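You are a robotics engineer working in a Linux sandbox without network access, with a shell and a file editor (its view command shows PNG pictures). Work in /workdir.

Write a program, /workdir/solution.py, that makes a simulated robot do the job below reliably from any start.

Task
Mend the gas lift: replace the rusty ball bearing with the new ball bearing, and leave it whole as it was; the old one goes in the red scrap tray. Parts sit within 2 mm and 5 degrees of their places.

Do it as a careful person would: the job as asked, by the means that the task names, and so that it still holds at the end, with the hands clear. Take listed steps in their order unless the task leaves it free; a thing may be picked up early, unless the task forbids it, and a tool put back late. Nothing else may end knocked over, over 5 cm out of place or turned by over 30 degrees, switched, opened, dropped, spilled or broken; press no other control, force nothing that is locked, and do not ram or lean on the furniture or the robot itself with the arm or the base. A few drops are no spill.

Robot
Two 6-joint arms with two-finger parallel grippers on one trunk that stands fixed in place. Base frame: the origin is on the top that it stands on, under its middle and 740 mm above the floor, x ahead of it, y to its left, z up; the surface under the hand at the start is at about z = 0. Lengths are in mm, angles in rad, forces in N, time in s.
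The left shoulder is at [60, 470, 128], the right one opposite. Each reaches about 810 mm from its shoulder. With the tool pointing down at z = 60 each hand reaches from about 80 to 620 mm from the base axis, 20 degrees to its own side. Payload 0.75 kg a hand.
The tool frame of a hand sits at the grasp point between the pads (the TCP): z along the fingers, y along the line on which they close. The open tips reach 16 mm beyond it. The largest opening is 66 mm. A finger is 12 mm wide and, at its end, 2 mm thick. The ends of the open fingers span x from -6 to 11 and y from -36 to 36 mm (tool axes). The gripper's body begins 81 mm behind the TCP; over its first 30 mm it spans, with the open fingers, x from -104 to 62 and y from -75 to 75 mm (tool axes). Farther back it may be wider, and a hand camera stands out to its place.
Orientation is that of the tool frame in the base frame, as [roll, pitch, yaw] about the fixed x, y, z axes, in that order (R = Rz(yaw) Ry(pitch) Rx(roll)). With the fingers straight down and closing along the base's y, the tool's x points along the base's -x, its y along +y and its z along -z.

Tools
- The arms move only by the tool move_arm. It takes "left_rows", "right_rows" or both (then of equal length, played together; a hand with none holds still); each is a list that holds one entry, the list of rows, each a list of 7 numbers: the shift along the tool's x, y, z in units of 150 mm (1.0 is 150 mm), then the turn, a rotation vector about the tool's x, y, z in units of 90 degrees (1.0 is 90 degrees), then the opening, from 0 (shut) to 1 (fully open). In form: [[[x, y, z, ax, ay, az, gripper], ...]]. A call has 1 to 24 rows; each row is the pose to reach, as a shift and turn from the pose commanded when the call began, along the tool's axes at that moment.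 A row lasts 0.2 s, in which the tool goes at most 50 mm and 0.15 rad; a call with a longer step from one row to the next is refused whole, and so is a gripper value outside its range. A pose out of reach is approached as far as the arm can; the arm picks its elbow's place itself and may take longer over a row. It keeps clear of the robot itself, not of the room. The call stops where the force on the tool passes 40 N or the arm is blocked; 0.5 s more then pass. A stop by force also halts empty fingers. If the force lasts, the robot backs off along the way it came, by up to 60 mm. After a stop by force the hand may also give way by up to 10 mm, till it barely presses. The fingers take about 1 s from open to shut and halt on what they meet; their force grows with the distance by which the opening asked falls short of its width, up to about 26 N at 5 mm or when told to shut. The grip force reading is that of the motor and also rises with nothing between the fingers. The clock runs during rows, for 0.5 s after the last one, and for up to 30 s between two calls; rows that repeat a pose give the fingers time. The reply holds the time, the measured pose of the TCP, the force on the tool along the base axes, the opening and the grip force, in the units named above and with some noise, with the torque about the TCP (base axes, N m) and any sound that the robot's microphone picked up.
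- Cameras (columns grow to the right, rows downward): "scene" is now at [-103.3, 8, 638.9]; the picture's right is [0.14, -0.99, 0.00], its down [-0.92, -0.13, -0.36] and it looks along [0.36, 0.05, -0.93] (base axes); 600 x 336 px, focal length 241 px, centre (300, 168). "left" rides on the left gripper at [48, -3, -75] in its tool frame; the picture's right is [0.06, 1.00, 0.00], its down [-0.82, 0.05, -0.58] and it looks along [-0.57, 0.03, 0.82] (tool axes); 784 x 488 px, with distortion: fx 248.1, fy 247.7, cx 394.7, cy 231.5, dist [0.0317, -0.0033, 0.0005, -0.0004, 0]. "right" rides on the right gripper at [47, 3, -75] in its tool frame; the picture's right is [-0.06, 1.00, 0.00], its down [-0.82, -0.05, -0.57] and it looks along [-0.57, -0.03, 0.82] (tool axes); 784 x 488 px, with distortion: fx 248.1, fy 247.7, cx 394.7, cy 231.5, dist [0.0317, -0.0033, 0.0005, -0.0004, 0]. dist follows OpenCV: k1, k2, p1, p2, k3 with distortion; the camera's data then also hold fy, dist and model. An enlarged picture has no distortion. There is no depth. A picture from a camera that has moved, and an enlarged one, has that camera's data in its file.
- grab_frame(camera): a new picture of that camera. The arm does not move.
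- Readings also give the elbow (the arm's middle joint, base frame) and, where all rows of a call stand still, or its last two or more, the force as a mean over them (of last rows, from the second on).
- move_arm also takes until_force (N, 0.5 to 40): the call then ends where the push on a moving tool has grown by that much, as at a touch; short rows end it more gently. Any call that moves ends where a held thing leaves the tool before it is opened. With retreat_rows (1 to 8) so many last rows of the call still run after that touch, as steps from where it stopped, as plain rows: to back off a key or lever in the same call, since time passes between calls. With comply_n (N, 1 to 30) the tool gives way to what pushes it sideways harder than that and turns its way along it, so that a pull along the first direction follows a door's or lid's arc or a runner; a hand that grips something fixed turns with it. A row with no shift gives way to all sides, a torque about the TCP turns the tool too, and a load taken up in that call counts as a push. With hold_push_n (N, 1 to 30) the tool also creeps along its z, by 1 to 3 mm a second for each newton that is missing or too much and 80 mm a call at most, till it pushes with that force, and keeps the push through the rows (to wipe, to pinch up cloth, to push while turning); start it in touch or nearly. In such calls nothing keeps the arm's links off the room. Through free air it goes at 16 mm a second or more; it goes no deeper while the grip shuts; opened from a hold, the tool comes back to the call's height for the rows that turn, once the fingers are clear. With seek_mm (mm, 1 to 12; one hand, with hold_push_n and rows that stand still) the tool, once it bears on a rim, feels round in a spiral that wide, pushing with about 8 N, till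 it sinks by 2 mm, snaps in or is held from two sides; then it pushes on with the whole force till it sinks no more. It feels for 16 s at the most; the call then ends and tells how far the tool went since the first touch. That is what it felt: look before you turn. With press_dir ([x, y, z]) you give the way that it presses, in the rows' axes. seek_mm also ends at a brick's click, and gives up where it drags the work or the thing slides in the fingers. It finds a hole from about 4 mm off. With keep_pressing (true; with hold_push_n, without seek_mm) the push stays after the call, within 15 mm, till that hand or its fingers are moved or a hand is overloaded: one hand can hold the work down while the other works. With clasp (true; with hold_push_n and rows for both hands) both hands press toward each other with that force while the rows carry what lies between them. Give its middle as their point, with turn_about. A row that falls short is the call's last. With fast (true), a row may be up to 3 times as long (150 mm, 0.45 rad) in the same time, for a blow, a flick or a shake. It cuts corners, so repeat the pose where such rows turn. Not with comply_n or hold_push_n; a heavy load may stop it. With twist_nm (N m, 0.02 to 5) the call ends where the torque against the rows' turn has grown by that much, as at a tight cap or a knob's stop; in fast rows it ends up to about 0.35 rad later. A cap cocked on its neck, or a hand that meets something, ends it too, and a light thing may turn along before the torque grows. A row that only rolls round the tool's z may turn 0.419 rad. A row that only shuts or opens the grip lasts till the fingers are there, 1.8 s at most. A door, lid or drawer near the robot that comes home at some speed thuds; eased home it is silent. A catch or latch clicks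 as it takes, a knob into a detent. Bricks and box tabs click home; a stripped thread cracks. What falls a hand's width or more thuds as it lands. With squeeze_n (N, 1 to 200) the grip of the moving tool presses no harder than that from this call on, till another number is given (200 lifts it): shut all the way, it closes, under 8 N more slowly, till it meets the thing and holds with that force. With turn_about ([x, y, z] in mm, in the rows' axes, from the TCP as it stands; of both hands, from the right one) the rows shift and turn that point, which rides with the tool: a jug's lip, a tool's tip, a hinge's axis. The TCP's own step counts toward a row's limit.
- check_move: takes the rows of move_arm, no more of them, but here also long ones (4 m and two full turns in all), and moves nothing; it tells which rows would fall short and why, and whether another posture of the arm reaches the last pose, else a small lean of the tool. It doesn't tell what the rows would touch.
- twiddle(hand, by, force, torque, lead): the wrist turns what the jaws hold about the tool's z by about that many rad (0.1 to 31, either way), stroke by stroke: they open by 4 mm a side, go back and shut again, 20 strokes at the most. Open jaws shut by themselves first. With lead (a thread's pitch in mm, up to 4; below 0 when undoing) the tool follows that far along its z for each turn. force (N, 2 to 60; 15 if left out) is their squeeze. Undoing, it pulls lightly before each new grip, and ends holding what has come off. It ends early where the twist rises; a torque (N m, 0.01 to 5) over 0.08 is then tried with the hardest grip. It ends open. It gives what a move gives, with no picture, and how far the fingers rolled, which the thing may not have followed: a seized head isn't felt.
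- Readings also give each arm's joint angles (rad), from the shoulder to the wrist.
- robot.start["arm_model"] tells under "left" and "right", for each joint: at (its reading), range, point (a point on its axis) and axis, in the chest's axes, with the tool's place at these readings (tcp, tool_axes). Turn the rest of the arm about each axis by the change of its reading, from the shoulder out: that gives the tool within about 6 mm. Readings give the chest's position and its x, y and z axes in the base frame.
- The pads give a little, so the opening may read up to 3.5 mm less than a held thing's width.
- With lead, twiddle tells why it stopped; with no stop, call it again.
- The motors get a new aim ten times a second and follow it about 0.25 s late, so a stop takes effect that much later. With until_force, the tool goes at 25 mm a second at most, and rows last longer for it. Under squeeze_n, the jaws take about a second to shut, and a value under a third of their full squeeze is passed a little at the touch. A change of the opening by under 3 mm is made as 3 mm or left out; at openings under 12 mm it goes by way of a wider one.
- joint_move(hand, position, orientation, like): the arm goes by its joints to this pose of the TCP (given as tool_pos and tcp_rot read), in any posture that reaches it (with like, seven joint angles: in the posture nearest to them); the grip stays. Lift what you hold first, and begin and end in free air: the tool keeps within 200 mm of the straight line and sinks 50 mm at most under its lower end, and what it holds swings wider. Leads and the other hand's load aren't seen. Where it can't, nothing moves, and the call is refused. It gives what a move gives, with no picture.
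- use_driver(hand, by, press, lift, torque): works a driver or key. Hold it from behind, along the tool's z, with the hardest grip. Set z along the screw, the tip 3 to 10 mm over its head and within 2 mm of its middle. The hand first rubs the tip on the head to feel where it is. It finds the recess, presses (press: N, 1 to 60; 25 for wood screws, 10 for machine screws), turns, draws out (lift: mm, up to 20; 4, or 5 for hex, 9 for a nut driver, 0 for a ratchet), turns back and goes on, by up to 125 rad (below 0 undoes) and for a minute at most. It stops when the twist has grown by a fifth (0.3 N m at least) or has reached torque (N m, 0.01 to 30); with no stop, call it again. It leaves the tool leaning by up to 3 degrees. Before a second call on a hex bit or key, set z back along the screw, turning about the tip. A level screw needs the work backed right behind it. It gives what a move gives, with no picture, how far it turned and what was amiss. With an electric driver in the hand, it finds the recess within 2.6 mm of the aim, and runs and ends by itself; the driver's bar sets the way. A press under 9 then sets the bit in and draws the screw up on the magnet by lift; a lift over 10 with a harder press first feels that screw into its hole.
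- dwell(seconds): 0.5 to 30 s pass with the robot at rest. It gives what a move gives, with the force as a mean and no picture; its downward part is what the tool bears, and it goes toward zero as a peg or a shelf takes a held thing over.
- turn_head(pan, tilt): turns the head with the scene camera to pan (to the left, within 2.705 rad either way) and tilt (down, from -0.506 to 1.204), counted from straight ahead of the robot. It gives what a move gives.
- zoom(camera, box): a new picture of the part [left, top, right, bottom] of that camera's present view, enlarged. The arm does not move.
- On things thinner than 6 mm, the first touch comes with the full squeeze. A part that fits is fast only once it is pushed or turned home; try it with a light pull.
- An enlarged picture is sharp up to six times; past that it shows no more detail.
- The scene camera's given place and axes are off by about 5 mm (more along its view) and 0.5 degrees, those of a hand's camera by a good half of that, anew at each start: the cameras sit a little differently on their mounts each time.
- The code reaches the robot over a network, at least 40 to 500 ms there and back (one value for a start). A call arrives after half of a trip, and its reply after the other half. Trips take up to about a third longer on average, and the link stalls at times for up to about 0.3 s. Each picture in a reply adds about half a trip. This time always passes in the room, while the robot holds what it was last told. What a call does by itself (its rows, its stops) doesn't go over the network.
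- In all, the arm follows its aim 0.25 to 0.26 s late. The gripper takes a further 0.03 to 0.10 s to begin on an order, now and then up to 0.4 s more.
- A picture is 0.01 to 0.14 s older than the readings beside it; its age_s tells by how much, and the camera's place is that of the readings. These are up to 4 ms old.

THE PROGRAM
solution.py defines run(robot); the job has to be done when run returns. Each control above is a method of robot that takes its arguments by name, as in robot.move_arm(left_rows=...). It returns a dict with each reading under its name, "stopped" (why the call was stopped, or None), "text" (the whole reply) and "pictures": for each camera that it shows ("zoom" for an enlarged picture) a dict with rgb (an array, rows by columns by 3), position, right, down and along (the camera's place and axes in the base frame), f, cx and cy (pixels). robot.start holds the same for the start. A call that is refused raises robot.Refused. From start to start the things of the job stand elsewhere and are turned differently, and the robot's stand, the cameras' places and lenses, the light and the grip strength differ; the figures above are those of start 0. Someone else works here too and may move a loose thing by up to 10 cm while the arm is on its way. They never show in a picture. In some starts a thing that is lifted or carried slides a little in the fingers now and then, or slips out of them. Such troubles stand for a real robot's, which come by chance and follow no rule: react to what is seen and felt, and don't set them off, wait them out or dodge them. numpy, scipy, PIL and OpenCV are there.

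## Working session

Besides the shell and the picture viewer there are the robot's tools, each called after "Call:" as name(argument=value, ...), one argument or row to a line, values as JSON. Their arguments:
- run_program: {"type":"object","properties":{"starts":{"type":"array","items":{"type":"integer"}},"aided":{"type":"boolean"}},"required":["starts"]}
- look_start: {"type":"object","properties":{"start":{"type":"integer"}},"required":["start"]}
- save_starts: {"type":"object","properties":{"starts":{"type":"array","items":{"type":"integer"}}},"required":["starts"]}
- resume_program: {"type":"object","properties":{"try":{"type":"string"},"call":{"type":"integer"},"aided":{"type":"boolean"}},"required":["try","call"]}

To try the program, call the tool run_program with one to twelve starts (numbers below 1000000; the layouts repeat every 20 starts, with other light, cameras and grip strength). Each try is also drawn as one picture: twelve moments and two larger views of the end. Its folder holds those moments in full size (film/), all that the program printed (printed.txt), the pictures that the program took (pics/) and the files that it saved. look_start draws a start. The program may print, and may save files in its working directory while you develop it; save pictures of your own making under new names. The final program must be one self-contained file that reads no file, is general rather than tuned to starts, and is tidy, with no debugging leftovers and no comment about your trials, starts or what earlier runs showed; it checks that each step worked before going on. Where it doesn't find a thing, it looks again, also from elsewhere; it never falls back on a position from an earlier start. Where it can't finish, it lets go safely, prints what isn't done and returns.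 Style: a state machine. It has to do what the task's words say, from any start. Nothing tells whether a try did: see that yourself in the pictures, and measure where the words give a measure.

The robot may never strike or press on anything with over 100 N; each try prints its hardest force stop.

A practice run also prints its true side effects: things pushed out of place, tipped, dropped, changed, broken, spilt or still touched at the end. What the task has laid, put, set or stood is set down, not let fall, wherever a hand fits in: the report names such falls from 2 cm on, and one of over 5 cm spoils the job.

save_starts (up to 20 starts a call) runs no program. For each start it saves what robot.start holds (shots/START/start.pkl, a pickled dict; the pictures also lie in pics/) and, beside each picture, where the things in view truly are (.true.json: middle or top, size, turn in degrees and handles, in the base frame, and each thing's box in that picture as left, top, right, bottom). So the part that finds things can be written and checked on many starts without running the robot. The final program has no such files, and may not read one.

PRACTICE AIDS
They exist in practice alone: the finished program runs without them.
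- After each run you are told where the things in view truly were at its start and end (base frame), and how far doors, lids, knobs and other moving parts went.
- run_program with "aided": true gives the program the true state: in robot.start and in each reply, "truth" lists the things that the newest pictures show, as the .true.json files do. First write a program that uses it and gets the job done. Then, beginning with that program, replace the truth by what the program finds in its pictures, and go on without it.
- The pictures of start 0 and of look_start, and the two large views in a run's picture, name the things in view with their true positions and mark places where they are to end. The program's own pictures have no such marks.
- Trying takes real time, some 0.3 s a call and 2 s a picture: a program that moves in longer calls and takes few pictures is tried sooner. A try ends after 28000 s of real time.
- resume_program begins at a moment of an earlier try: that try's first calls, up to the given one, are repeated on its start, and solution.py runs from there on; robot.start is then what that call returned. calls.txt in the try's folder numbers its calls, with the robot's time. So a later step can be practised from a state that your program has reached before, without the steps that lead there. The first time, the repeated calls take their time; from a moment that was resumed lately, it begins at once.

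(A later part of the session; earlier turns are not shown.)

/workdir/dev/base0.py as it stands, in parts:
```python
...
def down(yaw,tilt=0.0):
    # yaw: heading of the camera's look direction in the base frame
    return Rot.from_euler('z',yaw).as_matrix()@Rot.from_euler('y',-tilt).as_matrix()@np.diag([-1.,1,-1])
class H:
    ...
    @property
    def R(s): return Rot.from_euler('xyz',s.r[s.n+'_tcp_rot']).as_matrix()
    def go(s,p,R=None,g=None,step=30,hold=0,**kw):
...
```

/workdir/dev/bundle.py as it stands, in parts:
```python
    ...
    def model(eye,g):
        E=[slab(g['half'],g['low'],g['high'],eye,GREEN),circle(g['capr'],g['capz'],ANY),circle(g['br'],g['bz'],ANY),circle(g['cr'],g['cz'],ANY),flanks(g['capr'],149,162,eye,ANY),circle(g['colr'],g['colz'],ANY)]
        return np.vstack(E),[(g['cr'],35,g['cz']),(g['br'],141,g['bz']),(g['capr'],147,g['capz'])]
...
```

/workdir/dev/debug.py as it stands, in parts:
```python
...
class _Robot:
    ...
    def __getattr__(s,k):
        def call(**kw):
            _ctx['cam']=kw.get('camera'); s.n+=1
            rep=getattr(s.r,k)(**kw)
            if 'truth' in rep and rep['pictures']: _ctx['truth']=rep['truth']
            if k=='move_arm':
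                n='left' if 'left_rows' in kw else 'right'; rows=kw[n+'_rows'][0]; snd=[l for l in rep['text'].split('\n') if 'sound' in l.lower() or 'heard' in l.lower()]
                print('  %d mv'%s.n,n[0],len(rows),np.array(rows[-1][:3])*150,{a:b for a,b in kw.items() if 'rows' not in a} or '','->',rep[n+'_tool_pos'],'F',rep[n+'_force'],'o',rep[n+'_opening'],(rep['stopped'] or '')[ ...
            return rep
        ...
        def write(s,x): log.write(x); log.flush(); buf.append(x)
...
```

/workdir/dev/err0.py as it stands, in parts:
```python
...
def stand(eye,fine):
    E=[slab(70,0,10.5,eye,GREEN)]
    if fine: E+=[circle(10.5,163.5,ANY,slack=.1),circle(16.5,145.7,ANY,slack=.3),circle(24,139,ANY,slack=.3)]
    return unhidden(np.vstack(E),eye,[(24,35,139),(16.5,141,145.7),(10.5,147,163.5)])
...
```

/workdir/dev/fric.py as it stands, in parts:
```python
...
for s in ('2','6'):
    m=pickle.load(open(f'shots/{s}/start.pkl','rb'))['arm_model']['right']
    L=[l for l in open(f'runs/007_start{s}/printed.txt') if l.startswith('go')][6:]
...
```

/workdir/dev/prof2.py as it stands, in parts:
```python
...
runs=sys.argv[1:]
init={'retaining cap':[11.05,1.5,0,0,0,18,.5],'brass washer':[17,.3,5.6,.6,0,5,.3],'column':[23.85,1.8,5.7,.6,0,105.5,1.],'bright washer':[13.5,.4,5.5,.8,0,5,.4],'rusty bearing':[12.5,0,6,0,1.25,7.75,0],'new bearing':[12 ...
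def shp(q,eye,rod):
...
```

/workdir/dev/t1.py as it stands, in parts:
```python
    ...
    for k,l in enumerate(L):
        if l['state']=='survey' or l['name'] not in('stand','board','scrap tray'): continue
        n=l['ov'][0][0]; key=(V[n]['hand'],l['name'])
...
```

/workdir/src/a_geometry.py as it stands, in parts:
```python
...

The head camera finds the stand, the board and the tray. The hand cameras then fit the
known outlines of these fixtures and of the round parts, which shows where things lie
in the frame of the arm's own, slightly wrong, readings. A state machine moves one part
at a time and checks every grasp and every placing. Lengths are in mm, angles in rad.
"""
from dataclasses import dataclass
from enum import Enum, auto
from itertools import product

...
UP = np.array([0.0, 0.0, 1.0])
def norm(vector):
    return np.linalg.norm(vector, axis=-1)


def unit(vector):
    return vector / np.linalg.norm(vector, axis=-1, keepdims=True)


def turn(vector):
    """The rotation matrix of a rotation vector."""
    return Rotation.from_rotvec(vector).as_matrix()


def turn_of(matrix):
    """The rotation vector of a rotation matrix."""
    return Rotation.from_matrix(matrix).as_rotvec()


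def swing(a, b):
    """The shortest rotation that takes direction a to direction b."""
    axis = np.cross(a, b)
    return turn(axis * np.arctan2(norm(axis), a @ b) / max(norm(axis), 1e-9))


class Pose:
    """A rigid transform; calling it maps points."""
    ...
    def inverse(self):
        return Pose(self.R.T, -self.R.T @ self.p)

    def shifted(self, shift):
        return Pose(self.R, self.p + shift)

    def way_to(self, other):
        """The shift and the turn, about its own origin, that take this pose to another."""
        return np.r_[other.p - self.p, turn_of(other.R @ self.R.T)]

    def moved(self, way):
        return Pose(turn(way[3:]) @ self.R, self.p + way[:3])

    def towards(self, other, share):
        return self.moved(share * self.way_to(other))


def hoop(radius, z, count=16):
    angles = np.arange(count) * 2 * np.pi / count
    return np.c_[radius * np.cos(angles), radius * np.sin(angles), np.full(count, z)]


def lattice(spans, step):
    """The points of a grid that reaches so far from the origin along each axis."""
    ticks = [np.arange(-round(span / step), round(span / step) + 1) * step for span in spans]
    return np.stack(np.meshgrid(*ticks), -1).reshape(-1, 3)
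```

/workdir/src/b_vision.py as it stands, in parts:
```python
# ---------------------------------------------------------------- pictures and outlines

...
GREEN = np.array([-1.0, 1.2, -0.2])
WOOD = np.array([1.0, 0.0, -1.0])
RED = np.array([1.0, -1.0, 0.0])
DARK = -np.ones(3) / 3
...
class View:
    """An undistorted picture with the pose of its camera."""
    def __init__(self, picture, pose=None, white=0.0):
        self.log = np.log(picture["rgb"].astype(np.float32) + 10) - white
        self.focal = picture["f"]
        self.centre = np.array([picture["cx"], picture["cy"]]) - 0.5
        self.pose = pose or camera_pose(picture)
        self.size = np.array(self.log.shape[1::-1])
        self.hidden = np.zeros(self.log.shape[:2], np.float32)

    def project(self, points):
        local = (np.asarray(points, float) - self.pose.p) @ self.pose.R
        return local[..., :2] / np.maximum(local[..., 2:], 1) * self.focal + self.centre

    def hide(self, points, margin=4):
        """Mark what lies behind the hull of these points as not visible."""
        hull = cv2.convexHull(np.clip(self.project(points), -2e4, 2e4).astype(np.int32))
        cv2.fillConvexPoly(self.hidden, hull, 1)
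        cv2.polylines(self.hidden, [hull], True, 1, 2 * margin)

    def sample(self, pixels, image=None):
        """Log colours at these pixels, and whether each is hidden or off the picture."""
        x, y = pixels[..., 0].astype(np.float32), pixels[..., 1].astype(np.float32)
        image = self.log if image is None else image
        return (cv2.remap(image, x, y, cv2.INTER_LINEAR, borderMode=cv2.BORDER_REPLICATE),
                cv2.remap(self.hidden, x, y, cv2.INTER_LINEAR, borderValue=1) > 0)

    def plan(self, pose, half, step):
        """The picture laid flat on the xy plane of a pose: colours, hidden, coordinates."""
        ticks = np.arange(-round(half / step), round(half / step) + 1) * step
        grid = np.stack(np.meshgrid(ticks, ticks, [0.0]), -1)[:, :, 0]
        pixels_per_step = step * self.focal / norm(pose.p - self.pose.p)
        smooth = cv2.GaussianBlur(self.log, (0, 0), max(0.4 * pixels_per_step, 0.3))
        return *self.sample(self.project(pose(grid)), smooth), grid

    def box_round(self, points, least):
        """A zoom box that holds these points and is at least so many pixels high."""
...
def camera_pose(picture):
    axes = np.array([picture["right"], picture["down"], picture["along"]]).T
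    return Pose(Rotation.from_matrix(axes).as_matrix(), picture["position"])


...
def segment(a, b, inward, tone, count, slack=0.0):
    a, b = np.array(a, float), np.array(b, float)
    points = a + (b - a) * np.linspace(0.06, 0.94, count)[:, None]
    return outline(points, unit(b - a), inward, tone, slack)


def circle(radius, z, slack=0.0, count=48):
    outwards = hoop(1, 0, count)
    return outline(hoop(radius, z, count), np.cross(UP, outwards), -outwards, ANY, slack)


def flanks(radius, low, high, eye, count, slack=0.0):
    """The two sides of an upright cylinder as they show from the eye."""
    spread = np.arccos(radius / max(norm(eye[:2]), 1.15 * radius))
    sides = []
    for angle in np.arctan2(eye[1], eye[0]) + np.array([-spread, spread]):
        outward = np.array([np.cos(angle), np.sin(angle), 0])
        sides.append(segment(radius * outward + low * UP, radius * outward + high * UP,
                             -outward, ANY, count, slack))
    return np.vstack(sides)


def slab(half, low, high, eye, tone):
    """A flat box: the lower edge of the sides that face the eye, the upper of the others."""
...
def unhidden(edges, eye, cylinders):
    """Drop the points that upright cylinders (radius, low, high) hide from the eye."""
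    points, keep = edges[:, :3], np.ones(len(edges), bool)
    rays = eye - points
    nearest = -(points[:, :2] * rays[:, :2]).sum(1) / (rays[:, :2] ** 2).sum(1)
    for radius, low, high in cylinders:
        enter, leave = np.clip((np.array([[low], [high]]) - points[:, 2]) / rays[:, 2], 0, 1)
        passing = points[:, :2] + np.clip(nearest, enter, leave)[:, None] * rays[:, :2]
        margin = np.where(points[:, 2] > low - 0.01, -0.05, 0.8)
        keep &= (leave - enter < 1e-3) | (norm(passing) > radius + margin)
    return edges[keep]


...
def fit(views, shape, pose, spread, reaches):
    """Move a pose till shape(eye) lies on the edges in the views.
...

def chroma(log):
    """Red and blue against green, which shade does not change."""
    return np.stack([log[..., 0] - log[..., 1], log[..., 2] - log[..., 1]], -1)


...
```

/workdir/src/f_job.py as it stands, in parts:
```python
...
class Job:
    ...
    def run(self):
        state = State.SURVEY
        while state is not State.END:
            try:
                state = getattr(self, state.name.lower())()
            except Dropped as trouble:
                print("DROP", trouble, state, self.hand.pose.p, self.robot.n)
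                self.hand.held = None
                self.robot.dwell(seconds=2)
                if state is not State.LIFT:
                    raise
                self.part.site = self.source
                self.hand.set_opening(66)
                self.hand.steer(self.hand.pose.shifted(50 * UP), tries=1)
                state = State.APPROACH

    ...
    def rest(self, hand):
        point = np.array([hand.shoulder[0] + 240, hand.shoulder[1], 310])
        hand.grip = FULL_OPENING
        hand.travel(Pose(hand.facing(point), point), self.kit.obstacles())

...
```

```bash
cd /workdir && cp -r src dev/src_v1 && python3 - <<'E'
import re
def sub(f,a,b):
    s=open(f).read(); assert s.count(a)==1,(f,a,s.count(a)); open(f,'w').write(s.replace(a,b))
f='src/a_geometry.py'
sub(f,'''The head camera finds the stand, the board and the tray. The hand cameras then fit the
known outlines of these fixtures and of the round parts, which shows where things lie
in the frame of the arm's own, slightly wrong, readings. A state machine moves one part
at a time and checks every grasp and every placing. Lengths are in mm, angles in rad.
''','''The head camera finds the stand, the board and the tray. The hand cameras then fit the
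known outlines of these fixtures and of the round parts, which corrects the arms' own,
slightly wrong, readings. A state machine moves one part at a time, checks every grasp
and every placing, and searches for a part that has been moved or dropped.
Lengths are in mm, angles in rad.
''')
sub(f,'from dataclasses import dataclass','from dataclasses import dataclass')
sub(f,'from itertools import product','from itertools import islice, product')
sub(f,'''def swing(a, b):
    """The shortest rotation that takes direction a to direction b."""
    axis = np.cross(a, b)
    return turn(axis * np.arctan2(norm(axis), a @ b) / max(norm(axis), 1e-9))
''','''def angle_between(a, b):
    return np.arctan2(norm(np.cross(a, b)), a @ b)


def swing(a, b):
    """The shortest rotation that takes direction a to direction b."""
    axis = np.cross(a, b)
    return turn(angle_between(a, b) * (unit(axis) if norm(axis) > 1e-9 else np.eye(3)[0]))


def bearing(vector):
    """The direction of a vector as seen from above."""
    return np.arctan2(vector[1], vector[0])
''')
sub(f,'''    ticks = [np.arange(-round(span / step), round(span / step) + 1) * step for span in spans]
''','''    ticks = [np.arange(-round(span / pitch), round(span / pitch) + 1) * pitch
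             for span, pitch in zip(spans, np.broadcast_to(step, 3))]
''')
f='src/b_vision.py'
sub(f,'''        self.hidden = np.zeros(self.log.shape[:2], np.float32)
''','''        self.hidden = np.zeros(self.log.shape[:2], np.float32)
        self.edge_images = {}
''')
sub(f,'''    def plan(self, pose, half, step):
        """The picture laid flat on the xy plane of a pose: colours, hidden, coordinates."""
        ticks = np.arange(-round(half / step), round(half / step) + 1) * step
        grid = np.stack(np.meshgrid(ticks, ticks, [0.0]), -1)[:, :, 0]
        pixels_per_step = step * self.focal / norm(pose.p - self.pose.p)
        smooth = cv2.GaussianBlur(self.log, (0, 0), max(0.4 * pixels_per_step, 0.3))
        return *self.sample(self.project(pose(grid)), smooth), grid
''','''    def scale(self, point):
        """Pixels per mm at a point."""
        return self.focal / norm(point - self.pose.p)

    def plan(self, middle, half, step):
        """The picture laid flat round a point: colours, what is hidden, and the places."""
        grid = middle + lattice((*half, 0), step).reshape(2 * round(half[1] / step) + 1, -1, 3)
        smooth = cv2.GaussianBlur(self.log, (0, 0), max(0.4 * step * self.scale(middle), 0.3))
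        return *self.sample(self.project(grid), smooth), grid

    def edges(self, sigma):
        """At each pixel, the doubled direction of the edge there; short where there is none."""
        if sigma not in self.edge_images:
            smooth = cv2.GaussianBlur(self.log, (0, 0), sigma) * sigma / 3.2
            dx, dy = cv2.Sobel(smooth, cv2.CV_32F, 1, 0), cv2.Sobel(smooth, cv2.CV_32F, 0, 1)
            doubled = np.dstack([(dx ** 2 - dy ** 2).mean(2), 2 * (dx * dy).mean(2)])
            strength = (dx ** 2 + dy ** 2).mean(2, keepdims=True)
            self.edge_images[sigma] = doubled / (strength + 0.06 ** 2)
        return self.edge_images[sigma]
''')
sub(f,'np.arctan2(eye[1], eye[0]) + np.array','bearing(eye) + np.array')
sub(f,'''        enter, leave = np.clip((np.array([[low], [high]]) - points[:, 2]) / rays[:, 2], 0, 1)
''','''        crossings = (np.array([[low], [high]]) - points[:, 2]) / rays[:, 2]
        enter, leave = np.clip(np.sort(crossings, 0), 0, 1)
''')
s=open(f).read(); i=s.index('def chroma(log)')
s=s[:i]+'''def best_fit(views, shape, poses, spread, reaches):
    return max((fit(views, shape, pose, spread, reaches) for pose in poses),
               key=lambda result: result[1])


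def chroma(log):
    """Red and blue against green, which shade does not change."""
    return np.stack([log[..., 0] - log[..., 1], log[..., 2] - log[..., 1]], -1)


def match(view, shape, pose, shifts, blur):
    """How well (up to 1) a shape lies on the picture's edges at each shift of its pose."""
    edges = shape(pose.inverse()(view.pose.p))
    points = pose(edges[:, :3])
    tangent = unit(view.project(points + 0.1 * edges[:, 3:6] @ pose.R.T) - view.project(points))
    across = np.c_[tangent[:, 1] ** 2 - tangent[:, 0] ** 2, -2 * tangent.prod(1)]
    image = view.edges(max(round(2 * blur * view.scale(pose.p)) / 2, 0.7))
    scores = []
    for some in np.array_split(shifts, len(shifts) // 2000 + 1):
        found, hidden = view.sample(view.project(points + some[:, None]), image)
        count = np.maximum((~hidden).sum(1), len(points) / 2)
        scores.append(((found * across).sum(2) * ~hidden).sum(1) / count)
    return np.concatenate(scores)


'''
open(f,'w').write(s)
E
cat > src/c_things.py <<'E'
# ---------------------------------------------------------------- the things of the job

ROD_RADIUS, ROD_TOP, ROD_BEVEL = 5.0, 158.0, 1.5
STAND_STEPS = [(28, 35), (14, 118), (ROD_RADIUS, ROD_TOP)]   # radius and top of each
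PEG_STEPS = [(10, 22), (4, 28)]
PEGS = np.array([[-50, 50, 0], [50, 50, 0], [50, -50, 0], [-50, -50, 0]])
EASEL_HALF, EASEL_SLOPE, EASEL_TOP = 250.0, 1.3, 300.0
UPRIGHT = np.radians(7)   # a part that leans less than this counts as upright


@dataclass(eq=False)
class Fixture:
    """A box-shaped thing against which places are measured."""
    name: str
    half: tuple
    floor: float          # the height at which a thing lies on it
    edge_heights: tuple   # the heights of the edges on its near and on its far side
    tone: np.ndarray
    pose: Pose = None

    def corners(self, margin=0.0):
        signs = np.array([[1, 1], [1, -1], [-1, -1], [-1, 1]])
        top = np.full(4, self.edge_heights[1])
        return self.pose(np.c_[signs * np.add(self.half, margin), top])

    def shape(self, eye):
        return slab(self.half, *self.edge_heights, eye, self.tone)

    def distance(self, points):
        """How far points lie outside it, seen from above; negative inside."""
        beyond = abs(self.pose.inverse()(points)[..., :2]) - self.half
        return norm(np.maximum(beyond, 0)) + np.minimum(beyond.max(-1), 0)


@dataclass
class Site:
    """Where and how a part lies, or is to lie."""
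    pose: Pose
    fixture: Fixture = None   # None on the open table
    on_rod: bool = False

    @property
    def lean(self):
        return angle_between(self.pose.axis, UP)

    def is_near(self, other):
        return (norm(self.pose.p - other.pose.p) < 7
                and angle_between(self.pose.axis, other.pose.axis) < UPRIGHT)


@dataclass(eq=False)
class Part:
    """A round part. Its frame sits in the middle of its top, with z along its axis."""
    name: str
    radius: float
    height: float
    bevel: float        # of its outer edge
    bores: tuple        # the radius of the hole in its top and of that in its underside
    seat: float         # the height of its foot on the rod
    depth: float        # how far below its top the fingertips take it
    colour: tuple       # its chroma under white light
    balls: float = 0    # how far a bearing's balls stand out of its cage
    play: float = 14    # how much wider than the part the fingers open
    site: Site = None   # None while it is held or lost
    fallen: bool = False

    @property
    def is_ring(self):
        return self.height < self.radius

    @property
    def foot(self):
        return -self.height * UP

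    @property
    def middle(self):
        return self.foot / 2

    def hull(self, margin=0.0):
        radius = self.radius + margin
        return np.vstack([hoop(radius, margin), hoop(radius, -self.height - margin)])

    def resting(self, axis, point):
        """Its pose with this axis on a floor, with its middle over a point of that floor."""
        pose = Pose(swing(UP, axis))
        shift = [*pose(self.middle)[:2], pose(self.hull())[:, 2].min()]
        return pose.shifted(point - shift)

    def axes(self):
        """The directions that its axis may have when it has come to rest."""
        if self.is_ring:
            return [UP] + [axis for lean in np.radians([15, 30, 45])
                           for axis in hoop(np.sin(lean), np.cos(lean), 10)]
        return [UP, -UP] + [axis for lean in np.radians([72, 90, 108])
                            for axis in hoop(np.sin(lean), np.cos(lean), 24)]

    def body(self):
        """The radius of its side, and the heights between which that lies."""
        return self.radius, self.balls + self.bevel / 2 - self.height, -self.balls - self.bevel

    def shape(self, eye, rod=0.0):
        """Its edges as they show from the eye, with a rod standing so far out of it."""
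        _, low, high = self.body()
        edges = [circle(self.radius, high), circle(self.radius, low)]
        if self.bevel:
            edges.append(circle(self.radius - self.bevel, 0))
        if not self.is_ring:
            edges.append(flanks(self.radius, low, high, eye, int(self.height / 5) + 8))
        edges = [unhidden(np.vstack(edges), eye, [self.body()])]
        mouth = 0.6 if self.bevel else 0
        if self.bores[0] and eye[2] > 0:
            edges.append(circle(self.bores[0], -self.balls - mouth, count=24))
            edges.append(circle(self.bores[0] + mouth, -self.balls, count=24))
        if eye[2] < -self.height:
            edges.append(circle(self.bores[1], -self.height))
        edges = np.vstack(edges)
        return unhidden(edges, eye, [(ROD_RADIUS, low, rod)]) if rod > 0 else edges

    def is_like(self, log):
        """Whether these colours could be the part's."""
        return norm(chroma(log) - self.colour) < 0.14 + 0.35 * norm(self.colour)

    def skin(self, eye):
        """Points on it that show its colour to the eye, clear of a bearing's balls."""
        if self.is_ring:
            radii = self.bores[0] + 0.7, self.radius - self.bevel - 0.7
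            return np.vstack([hoop(radius, -self.balls) for radius in radii])
        return np.vstack([hoop(0.8 * self.radius, share * self.foot[2]) for share in (0, 0.5, 1)])

    def recognise(self, view, poses, shifts, spread, rod=0.0):
        """Try it in these poses, at these shifts; returns the best pose and its score."""
        def shape(eye):
            return self.shape(eye, rod)

        step = np.sort(norm(shifts - shifts[0]))[1]
        guesses = []
        for pose in poses:
            scores = match(view, shape, pose, shifts, 0.6 * step) - 0.001 * norm(shifts)
            guesses.append((scores.max(), pose.shifted(shifts[scores.argmax()]), pose))
        guesses[1:] = sorted(guesses[1:], key=lambda guess: -guess[0])[:3]
        reaches = [3 * step, 2 * step] * (len(poses) > 1) + [1.5 * step, 1, 0.6, 0.3]
        results = []
        for _, pose, first in guesses:
            pose = fit([view], shape, pose, spread(first), reaches)[0]
            score = match(view, shape, pose, np.zeros((1, 3)), 0.3)[0]
            log, hidden = view.sample(view.project(pose(self.skin(view.pose.p)))[None])
            alike = not hidden.all() and self.is_like(np.median(log[~hidden], 0))
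            results.append((pose, score * alike - 0.05 * bool(results)))
        return max(results, key=lambda result: result[1])


class Kit:
    """The fixtures and the parts, with what is known of their places."""

    def __init__(self):
        self.stand = Fixture("stand", (70, 70), 14, (0, 13.7), GREEN)
        self.board = Fixture("board", (90, 90), 12, (12, 12), WOOD)
        self.tray = Fixture("scrap tray", (75, 60), 4, (0, 35), RED)
        self.fixtures = [self.stand, self.board, self.tray]
        self.easel = None   # the middle of the front edge of the leaflet's easel
        self.cap = Part("retaining cap", 11.05, 18, 1.5, (0, 5), 147, 13, (0.8, -0.55))
        self.brass = Part("brass washer", 17, 5, 0.3, (5.45, 5.45), 141, 5, (0.24, -0.7), play=8)
        self.column = Part("column", 23.85, 105.5, 1.8, (5.6, 18), 35.3, 24, (0, 0.03))
        self.bright = Part("bright washer", 13.5, 5, 0.3, (5.45, 5.45), 132, 6.5, (0, 0.03))
        self.rusty = Part("rusty bearing", 12.5, 9, 0, (6, 6), 123, 9, (0.4, -0.22), 1.25)
        self.new = Part("new bearing", 12.5, 9, 0, (6, 6), 123, 9, (-0.4, 0.35), 1.25)
        self.dark = Part("dark washer", 11.5, 5, 0.3, (5.45, 5.45), 118, 5, (-0.1, 0.05))
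        self.wanted = [self.dark, self.new, self.bright, self.column, self.brass, self.cap]
        self.parts = [self.dark, self.rusty, *self.wanted[1:]]

    # ---- what is to be done

    def stack(self):
        """The parts on the rod, from below."""
        return [part for part in self.parts if part.site and part.site.on_rod]

    def is_scrapped(self):
        site = self.rusty.site
        return site is not None and self.tray.distance(site.pose.p) < 0

    def goal(self, part):
        """The site where the part belongs by now; None if it has to wait."""
        if part is self.rusty:
            return Site(part.resting(UP, self.tray.pose(self.tray.floor * UP)), self.tray)
        below = [other for other in self.stack() if other is not part]
        return self.rod_site(part) if below == self.wanted[:self.wanted.index(part)] else None

    def next_part(self):
        """The part to move next; None when the job is done."""
        stack = self.stack()
        fallen = [part for part in self.parts if part.fallen and part not in stack[:-1]]
        if fallen:
            return fallen[0]
        if stack != self.wanted[:len(stack)]:
            return stack[-1]
        if not self.is_scrapped():
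            return self.rusty
        return self.wanted[len(stack)] if stack != self.wanted else None

    # ---- sites and obstacles

    def rod_site(self, part, foot=None):
        top = (foot or part.seat) + part.height
        return Site(self.stand.pose.shifted(top * UP), self.stand, on_rod=True)

    def loose_site(self, part, pose):
        """The site of a part that was seen in this pose away from the rod."""
        middle, hull = pose(part.middle), pose(part.hull())
        floors = self.ground(np.vstack([hull, middle]), 2, part)
        floor = floors[abs(floors - hull[:, 2].min()).argmin()]
        level = abs(pose.axis[2]) > np.cos(UPRIGHT)
        axis = np.sign(pose.axis[2]) * UP if level else pose.axis
        fixture = min(self.fixtures, key=lambda fixture: fixture.distance(middle))
        return Site(part.resting(axis, np.r_[middle[:2], floor]),
                    fixture if fixture.distance(middle) < 30 else None)

    def ground(self, points, margin=0.0, but=None):
        """The height of the tallest thing within a margin of each point, but for one part."""
        posts = [(self.stand.pose.p, *step) for step in STAND_STEPS]
        posts += [(peg, *step) for peg in self.board.pose(PEGS) for step in PEG_STEPS]
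        for part in self.parts:
            if part.site and part is not but:
                top = part.site.pose(part.hull())[:, 2].max()
                spine = part.site.pose(np.linspace(0, part.foot, 5 if part.site.lean else 1))
                posts += [(place, part.radius, top) for place in spine]
        heights = [top * (norm((points - place)[..., :2]) < radius + margin)
                   for place, radius, top in posts]
        heights += [fixture.floor * (fixture.distance(points) < margin)
                    for fixture in self.fixtures]
        wall = abs(self.tray.distance(points) + 1.5) < margin + 1.5
        x, y, _ = np.moveaxis(self.easel.inverse()(points), -1, 0)
        ramp = np.clip(EASEL_SLOPE * (x + margin), 0, EASEL_TOP) * (abs(y) < EASEL_HALF + margin)
        return np.max([*heights, wall * self.tray.edge_heights[1], ramp], 0)

    def stand_shape(self, eye):
        """The stand with the rims of the parts on it and what shows of the rod."""
        stack = self.stack()
        cylinders = [(part.radius, part.seat, part.seat + part.height + part.body()[2])
                     for part in stack]
        edges = [self.stand.shape(eye)]
        edges += [circle(radius, top, slack=0.5) for radius, _, top in cylinders[-3:]]
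        if self.cap not in stack:
            face = stack[-1].seat + stack[-1].height
            edges.append(circle(ROD_RADIUS, ROD_TOP - ROD_BEVEL, count=24))
            edges.append(circle(ROD_RADIUS - ROD_BEVEL, ROD_TOP, count=16))
            edges.append(flanks(ROD_RADIUS, face, ROD_TOP - ROD_BEVEL, eye, 8))
        cylinders += [(ROD_RADIUS, 96, ROD_TOP - ROD_BEVEL), (14, 0, 96)]
        return unhidden(np.vstack(edges), eye, cylinders)


E
cat > src/d_hand.py <<'E'
# ---------------------------------------------------------------- the hands

FULL_OPENING = 66.0
TIP_Z, TIP_X = 15.4, (-0.9, 9.2)   # the fingertip's edge in the tool frame
PAD_X = 3.0                        # the middle of a pad
WRIST, ARM_REACH = 200.0, 572.0    # tool to wrist, and shoulder to wrist with some to spare
TRUNK = 140.0                      # the distance from the base axis that a travelling tool keeps
STICTION = np.radians([0.25, 0.42, 0.38, 0.12, 0.12, 0.28])   # how far friction holds a joint back
SCATTER = np.radians([0.13, 0.13, 0.13, 0.13, 0.13, 0.2])     # how exactly it comes to rest


class Trouble(Exception):
    """A step did not work."""


class Dropped(Trouble):
    """The part has left the fingers."""


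class Misplaced(Trouble):
    """A fixture is not where it was."""


def finger(side, opening):
    """Corners of a finger in the tool frame: five along its outline, then its root."""
    corners = np.array([[11.8, 9.2, 0.4], [TIP_X[1], 1.6, TIP_Z], [TIP_X[1], 0, TIP_Z],
                        [TIP_X[0], 0, TIP_Z], [-10, 2.5, -9.6],
                        [-19, 5, -35], [19, 30, -35], [19, 0, -35]])
    corners[:, 1] = side * (corners[:, 1] + opening / 2)
    return corners


def finger_shape(opening):
    edges = []
    for side in (-1, 1):
        corners = finger(side, opening)
        for k in (0, 2, 3):
            inward = corners[5:].mean(0) - corners[k] if k != 2 else [0, side, 0]
            edges.append(segment(corners[k], corners[k + 1], inward, DARK, 10, slack=0.2))
    return np.vstack(edges)


def gripper(opening):
    """Points all over the fingers, the gripper's body and the wrist, in the tool frame."""
    profile = np.array([[-81, -25, 25, 42], [-35, -19, 19, 30], [0.4, -6.4, 11.8, 9.2],
                        [TIP_Z, *TIP_X, 1.6]])
    points = []
    for z in TIP_Z - np.array([0, 3, 7, 12, 18, 26, 36, 50, 70]):
        low, high, thickness = (np.interp(z, profile[:, 0], column) for column in profile.T[1:])
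        points += [[x, side * (opening / 2 + y), z] for x in np.linspace(low, high, 4)
                   for y in (0, thickness) for side in (-1, 1)]
    body = lattice((83, 75, 15), (20.75, 18.75, 15)) + [-21, 0, -96]
    return np.vstack([points, body, *(hoop(45, z) for z in (-140, -180, -220))])


class Hand:
    """One arm with its gripper and camera.

    The arm's readings are a little wrong. Its camera measures by how much, against the
    fixture at hand: a lean of the tool and an offset. pose and aim have both put right.
    """

    def __init__(self, robot, name, kit):
        self.robot, self.name, self.kit = robot, name, kit
        self.model = robot.start["arm_model"][name]
        self.shoulder = np.add(robot.start["chest position"], self.model["point"][1])
        self.bend = np.eye(3)           # the lean, in the frame of the wrist before its roll
        self.offset = np.zeros(3)
        self.offsets = {}               # by fixture
        self.read(robot.start)
        self.command = self.reading
        self.sag = np.zeros(6)          # how far each joint trails, friction aside
        self.grip = FULL_OPENING        # the opening last commanded
        self.heard = ""                 # the reply to the last move, with its sounds
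        self.lens = View(robot.start["pictures"][name])
        self.mount = self.reading.inverse() * self.lens.pose
        self.mount_error = np.zeros(3)
        self.white = np.zeros(3, np.float32)
        self.held, self.hold = None, None   # the part in the fingers, and its pose in the tool

    def read(self, reply):
        rotation = Rotation.from_euler("xyz", reply[self.name + "_tcp_rot"]).as_matrix()
        self.reading = Pose(rotation, reply[self.name + "_tool_pos"])
        self.angles = np.array(reply[self.name + "_joint angles"])
        self.opening = reply[self.name + "_opening"]
        self.roll = turn(self.angles[-1] * UP)

    @property
    def lean(self):
        return Pose(self.roll.T @ self.bend @ self.roll)

    @property
    def pose(self):
        return (self.reading * self.lean).shifted(self.offset)

    @property
    def aim(self):
        return (self.command * self.lean).shifted(self.offset)

    def uncorrected(self, pose):
        return pose.shifted(-self.offset) * self.lean.inverse()

    # ---- seeing

    def look(self, points):
        """An enlarged picture of these points."""
        self.lens.pose = self.pose * self.mount.shifted(self.mount_error)
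        box = self.lens.box_round(points, self.lens.size[1] / 6)
        picture = self.robot.zoom(camera=self.name, box=box)["pictures"]["zoom"]
        self.reading = camera_pose(picture) * self.mount.inverse()
        return View(picture, self.pose * self.mount.shifted(self.mount_error), self.white)

    def mask(self, view, held=True):
        """Hide what the fingers, and the part in them, cover."""
        for side in (-1, 1):
            view.hide(self.pose(finger(side, self.opening)))
        if held and self.held:
            view.hide((self.pose * self.hold)(self.held.hull()), 6)
        return view

    def calibrate(self):
        """Find the camera's true place from the fingertips, and its colour cast."""
        tips = np.vstack([finger(side, self.opening + 10)[:5] for side in (-1, 1)])
        view = self.look(self.pose(tips))
        guesses = [self.pose * Pose(p=shift) for shift in lattice((0, 5, 5), 5)]
        seen, share = best_fit([view], lambda eye: finger_shape(self.opening), guesses,
                               [1e-4] * 3 + [5] * 3, [8, 4, 2, 1])
        if share < 0.75:
            return False
        self.mount_error -= self.pose.inverse()(seen.p)
        background = view.log[self.mask(view).hidden == 0]
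        grey = background[np.argsort(norm(chroma(background + self.white)))[:len(background) // 2]]
        self.white += np.median(grey - grey[:, 1:2], 0)
        return True

    def refer_to(self, fixture):
        self.offset = self.offsets.get(fixture, self.offset)

    def align(self, fixture, seen, views):
        """Correct the lean and the offset so that a fixture shows where it stands."""
        correction = fixture.pose * seen.inverse()
        true = correction * self.pose
        self.bend = self.roll @ turn(turn_of(self.reading.R.T @ true.R)) @ self.roll.T
        self.offset = self.offsets[fixture] = true.p - self.reading.p
        for view in views:
            view.pose = correction * view.pose

    # ---- reach and room

    def facing(self, point, tilt=0.0, heading=0.0):
        """The tool pointing down, its camera looking away from the shoulder; or turned from that.

        heading turns it about the vertical, and tilt swings the fingers the way it looks.
        """
        return (turn(UP * (bearing(point - self.shoulder) + heading)) @ turn([0, -tilt, 0])
                @ np.diag([-1.0, 1.0, -1.0]))

    def spans(self, pose):
        """Whether the arm is long enough for a pose."""
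        return norm(pose(-WRIST * UP) - self.shoulder) < ARM_REACH

    def over(self, point, heading=0.0, least=0.0):
        """The tool at a point, tilted no more than the length of the arm demands."""
        for tilt in np.arange(least, 0.9, 0.05):
            pose = Pose(self.facing(point, tilt, heading), point)
            if self.spans(pose):
                break
        return pose

    def unwound(self, pose):
        """The pose to pass through on the way to or from one that twists the wrist far."""
        plain = self.over(pose.p)
        return plain if norm(pose.way_to(plain)[3:]) > 1.3 else pose

    def reaches(self, poses):
        if not all(self.spans(pose) for pose in poses):
            return False
        rows = self.rows([self.unwound(poses[0]), *poses])
        return "fall short" not in self.robot.check_move(**rows)["text"]

    def cramped(self, pose, part):
        """How far the gripper has to rise from a pose in which it is open round a part."""
        points = gripper(min(2 * part.radius + part.play, FULL_OPENING))
        back, points = TIP_Z - points[:, 2], pose(points)
        ground = self.kit.ground(points, 1.5 + 0.1 * back, part)
        return (ground + 0.8 + 0.07 * back - points[:, 2]).max()

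    def cleared(self, pose, margin):
        """The pose, raised till the hand and its load are well above all within a margin."""
        points = gripper(max(self.opening, self.grip))
        if self.held:
            points = np.vstack([points, self.hold(self.held.hull())])
        points = pose(points)
        rise = (self.kit.ground(points, margin) + 22 - points[:, 2]).max()
        return pose.shifted(max(rise, 0) * UP)

    def jacobian(self):
        """The tool's shift and turn for a small turn of each joint."""
        chain, axes, pivots = Pose(), [], []
        for axis, pivot, angle in zip(np.array(self.model["axis"]), self.model["point"],
                                      self.angles - self.model["at"]):
            if axis.any():
                axes.append(chain.R @ axis)
                pivots.append(chain(pivot))
                chain = chain * Pose(turn(angle * axis), pivot - turn(angle * axis) @ pivot)
        return np.c_[np.cross(axes, chain(self.model["tcp"]) - pivots), axes].T

    # ---- moving

    def rows(self, poses):
        steps = [self.command.inverse() * self.uncorrected(pose) for pose in poses]
        rows = [[*step.p / 150, *turn_of(step.R) / (np.pi / 2), self.grip / FULL_OPENING]
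                for step in steps]
        return {self.name + "_rows": [np.array(rows).tolist()]}

    def play(self, poses, pace=30.0, **options):
        """Command the tool through these poses, at pace mm a row; True unless it stopped."""
        path = between([self.aim, *poses], pace, 0.12)
        return all(self.send(path[first:first + 24], options) for first in range(0, len(path), 24))

    def send(self, path, options):
        before, commands = self.angles, [self.uncorrected(pose) for pose in path]
        reply = self.robot.move_arm(**self.rows(path), **options)
        self.read(reply)
        self.heard, stopped = reply["text"], reply["stopped"] or ""
        if "line" in stopped:
            nearest = min(commands, key=lambda pose: norm(pose.p - self.reading.p))
            self.command = Pose(nearest.R, [*nearest.p[:2], self.reading.p[2] + 2])
        elif stopped:
            self.command = self.reading
        else:
            self.command = commands[-1]
            self.learn_sag((self.angles - before)[np.any(self.model["axis"], 1)])
        if self.held and ("left the tool" in stopped or self.opening < 2 * self.held.radius - 6):
            raise Dropped(f"the {self.held.name} slipped out of the fingers")
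        return not stopped

    def learn_sag(self, turned):
        lag = np.linalg.lstsq(self.jacobian(), self.reading.way_to(self.command), rcond=0.0003)[0]
        slid = self.sag + 0.7 * (lag - STICTION * np.sign(turned) - self.sag)
        self.sag = np.clip(np.where(abs(turned) > SCATTER, slid, self.sag),
                           lag - STICTION - SCATTER, lag + STICTION + SCATTER)

    def set_opening(self, opening):
        self.grip = min(opening, FULL_OPENING)
        for _ in range(3):
            before = self.opening
            self.play([self.aim])
            if abs(self.opening - self.grip) < 2 or (self.grip == 0 and self.opening < before - 2):
                return

    def travel(self, goal):
        """Go to a pose through free air: up, over all that stands in the way, and down."""
        start = self.aim
        if norm(start.way_to(goal)[3:]) < 0.3 and norm((goal.p - start.p)[:2]) < 12:
            route = [Pose(start.R, [*start.p[:2], max(start.p[2], goal.p[2])])]
        else:
            route = self.route(start, goal)
        if not self.play(route + [goal], pace=35):
            raise Trouble(f"the {self.name} arm was stopped on its way")
        if norm(goal.p - self.pose.p) > 30:
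            self.command = self.reading
            raise Trouble(f"the {self.name} arm fell short")

    def route(self, start, goal):
        stations = [start, self.unwound(start), self.unwound(goal), goal]
        route = [start] + between(stations, 25, 0.2, least=0)
        ends = [min(norm(pose.p[:2]), TRUNK) for pose in (start, goal)]
        for k, pose in enumerate(route):
            gone, left = norm((pose.p - start.p)[:2]), norm((pose.p - goal.p)[:2])
            berth = min(TRUNK, ends[0] + 0.8 * gone, ends[1] + 0.8 * left)
            outward = max(berth - norm(pose.p[:2]), 0) * unit(pose.p * [1, 1, 0])
            route[k] = self.cleared(pose.shifted(outward), 40)
        heights, steps = np.array([pose.p[2] for pose in route]), np.arange(len(route))
        return [Pose(pose.R, [*pose.p[:2], (heights - 25 * abs(steps - k)).max()])
                for k, pose in enumerate(route)]

    def commands(self, goal, point):
        """Two commands for a straight move: one takes up the joints' friction, one arrives.

        A joint that moves comes to rest a little at random, so only those joints move that
        bring the given point of the tool nearer. None if no joint does.
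        """
        pose, jacobian = self.pose, self.jacobian()
        lever = np.eye(6)
        lever[:3, 3:] = np.cross(pose.R @ point, np.eye(3))
        weigh = np.diag([1, 1, 0.6, 65, 65, 20]) @ lever
        way = pose.way_to(goal)
        options = []
        for chosen in product((0, 1), repeat=6):
            effect = weigh @ jacobian * chosen
            turns = np.linalg.lstsq(effect, weigh @ way, rcond=1e-6)[0] * chosen
            cost = norm(weigh @ way - effect @ turns) ** 2 + ((effect * SCATTER) ** 2).sum()
            options.append((cost, turns))
        turns = min(options, key=lambda option: option[0])[1]
        if not turns.any():
            return None
        friction = STICTION * np.sign(turns)
        return (pose.moved(jacobian @ (self.sag + 0.7 * friction)),
                goal.moved(jacobian @ (self.sag + friction + turns) - way))

    def steer(self, goal, point=np.zeros(3), tolerance=0.6, tries=8, pace=15):
        """Bring a point of the tool, and its orientation, exactly to a pose near by."""
        last = np.inf
        for _ in range(tries):
            miss = goal(point) - self.pose(point)
            tilt = norm(self.pose.way_to(goal)[3:5])
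            there = max(norm(miss[:2]), 0.7 * abs(miss[2]), 50 * tilt) < tolerance
            commands = None if there else self.commands(goal, point)
            if commands is None:
                return
            stuck, last = norm(miss) > max(5, 0.8 * last), norm(miss)
            if stuck or not self.play(commands, pace):
                raise Trouble(f"the {self.name} hand met something")

    def rise(self, height):
        self.steer(self.pose.shifted(height * UP), tries=1)

    def press(self, goal, point, force):
        """Move down towards a pose till the tool meets this force; True if it did."""
        ready, end = self.commands(goal, point) or (self.aim, goal)
        self.play([ready])
        return not self.play([end], pace=4, until_force=force)


E
python3 - <<'E'
f='/workdir/src/a_geometry.py'
s=open(f).read()
s=s.replace('''def hoop(radius''','''def between(poses, shift, angle, least=1):
    """The way from the first of these poses through the others, in steps no longer than so."""
    path = []
    for start, end in zip(poses, poses[1:]):
        way = start.way_to(end)
        count = max(int(np.ceil(max(norm(way[:3]) / shift, norm(way[3:]) / angle) - 1e-6)), least)
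        path += [start.moved(way * k / count) for k in range(1, count + 1)]
    return path


def hoop(radius''')
s=s.replace('''
    def towards(self, other, share):
        return self.moved(share * self.way_to(other))
''','')
open(f,'w').write(s)
E
```

```text
(no output)
```

```bash
cd /workdir && python3 - <<'E'
def sub(f,a,b):
    s=open(f).read(); assert s.count(a)==1,(f,a,s.count(a)); open(f,'w').write(s.replace(a,b))
f='src/d_hand.py'
sub(f,'''        lag = np.linalg.lstsq(self.jacobian(), self.reading.way_to(self.command), rcond=0.0003)[0]
''','''        weigh = np.diag([1, 1, 1, WRIST, WRIST, WRIST])
        way = self.reading.way_to(self.command)
        lag = np.linalg.lstsq(weigh @ self.jacobian(), weigh @ way, rcond=0.03)[0]
''')
sub(f,'''            options.append((cost, turns))
''','''            options.append((cost + (15 * turns[3]) ** 2, turns))   # spare the forearm's roll
''')
E
cat > src/e_head.py <<'E'
# ---------------------------------------------------------------- the head camera

TABLE = np.array([150.0, 0, 0])   # the middle of the area in front of the robot
HEAD_POSES = [(0.0, 1.15), (-0.45, 1.1), (0.45, 1.1)]


class Head:
    """Finds things on the table, to within about a centimetre."""

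    def __init__(self, robot):
        self.robot = robot
        self.view = None
        self.white = None

    def overview(self, pan, tilt):
        self.robot.turn_head(pan=pan, tilt=tilt)
        picture = self.robot.grab_frame(camera="scene")["pictures"]["scene"]
        log, hidden, _ = View(picture).plan(TABLE, (330, 330), 6)
        lit = log[~hidden & (log[..., 1] > np.median(log[..., 1]) - 0.3)]
        self.white = np.median(lit, 0)
        self.view = View(picture, white=self.white)

    def look(self, points):
        """An enlarged picture of these points."""
        box = self.view.box_round(points, self.view.size[1] / 6)
        return View(self.robot.zoom(camera="scene", box=box)["pictures"]["zoom"], white=self.white)

    def find_fixture(self, fixture):
        """The pose of a fixture, from the patch of its colour and size; None if there is none."""
        step = 2.5
        plane = TABLE + np.mean(fixture.edge_heights) * UP
        log, hidden, grid = self.view.plan(plane, (300, 480), step)
        red, blue = np.moveaxis(chroma(log), -1, 0)
        if fixture.tone is GREEN:
            patch = (red < -0.2) & (blue < 0.03)
        elif fixture.tone is WOOD:
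            patch = (red > 0.08) & (red < 0.45) & (blue < -0.22)
        else:
            patch = (red > 0.6) & (blue > -0.35)
        patch = (patch & ~hidden).astype(np.uint8)
        patch = cv2.morphologyEx(patch, cv2.MORPH_OPEN, np.ones((3, 3)))
        guesses = []
        for contour in cv2.findContours(patch, cv2.RETR_EXTERNAL, cv2.CHAIN_APPROX_SIMPLE)[0]:
            middle, sides, angle = cv2.minAreaRect(contour)
            angle = np.radians(angle + (90 if sides[0] < sides[1] else 0))
            misfit = norm(np.sort(sides)[::-1] * step / 2 / fixture.half - 1)
            guesses.append((misfit, Pose(turn(angle * UP), [*grid[0, 0, :2] + step * np.array(middle), 0])))
        for misfit, pose in sorted(guesses, key=lambda guess: guess[0])[:2]:
            if misfit < 0.35:
                view = self.look(pose(fixture.corners(25)))
                pose, share = fit([view], fixture.shape, pose, [1e-4, 1e-4, 0.2, 20, 20, 6],
                                  [20, 12, 6, 3, 2])
                if share > 0.45:
                    return fixture.nearest_alike(Pose(pose.R, [*pose.p[:2], 0]))
        return None

    def find_easel(self, board):
        """The front edge of the leaflet's easel, which stands behind the board."""
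        edge = segment([0, -200, 0], [0, 200, 0], [1, 0, 0], -DARK, 60, slack=0.5)
        behind = Pose(p=board.pose.p + [board.half[0] + 25, 0, 0])
        guesses = [behind.moved(np.r_[shift, 0, 0, 0, 0, yaw])
                   for shift in (-10, 5, 20) for yaw in (-0.07, 0, 0.07)]
        view = self.look(behind(lattice((60, 220, 0), (60, 220, 1))))
        pose, share = best_fit([view], lambda eye: edge, guesses,
                               [1e-4, 1e-4, 0.1, 20, 0.01, 0.01], [12, 6, 3])
        return pose if share > 0.6 else behind

    def bare(self, points, radius):
        """Whether the table showed bare round each of these points."""
        log, hidden = self.view.sample(self.view.project(
            points[:, None] + np.vstack([hoop(r * radius, 0) for r in (0.2, 0.6, 1)])))
        plain = (norm(chroma(log)) < 0.15) & (log[..., 1] > -0.6) & (log[..., 1] < 0.3)
        return (plain & ~hidden).all(1)


E
python3 - <<'E'
def sub(f,a,b):
    s=open(f).read(); assert s.count(a)==1,(f,a,s.count(a)); open(f,'w').write(s.replace(a,b))
f='/workdir/src/c_things.py'
sub(f,'''        top = np.full(4, self.edge_heights[1])
        return self.pose(np.c_[signs * np.add(self.half, margin), top])
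''','''        return np.c_[signs * np.add(self.half, margin), np.full(4, self.edge_heights[1])]
''')
sub(f,'''        return norm(np.maximum(beyond, 0)) + np.minimum(beyond.max(-1), 0)
''','''        return norm(np.maximum(beyond, 0)) + np.minimum(beyond.max(-1), 0)

    def nearest_alike(self, pose):
        """Of the turns of a pose in which it looks the same, the nearest to its known one."""
        period = np.pi / 2 if self.half[0] == self.half[1] else np.pi
        known = self.pose.R if self.pose else np.eye(3)
        turns = np.round(turn_of(pose.R @ known.T)[2] / period)
        return Pose(turn(-turns * period * UP) @ pose.R, pose.p)
''')
f='/workdir/src/e_head.py'
sub(f,'''            guesses.append((misfit, Pose(turn(angle * UP), [*grid[0, 0, :2] + step * np.array(middle), 0])))
''','''            place = np.r_[grid[0, 0, :2] + step * np.array(middle), 0]
            guesses.append((misfit, Pose(turn(angle * UP), place)))
''')
E
```

```text
(no output)
```

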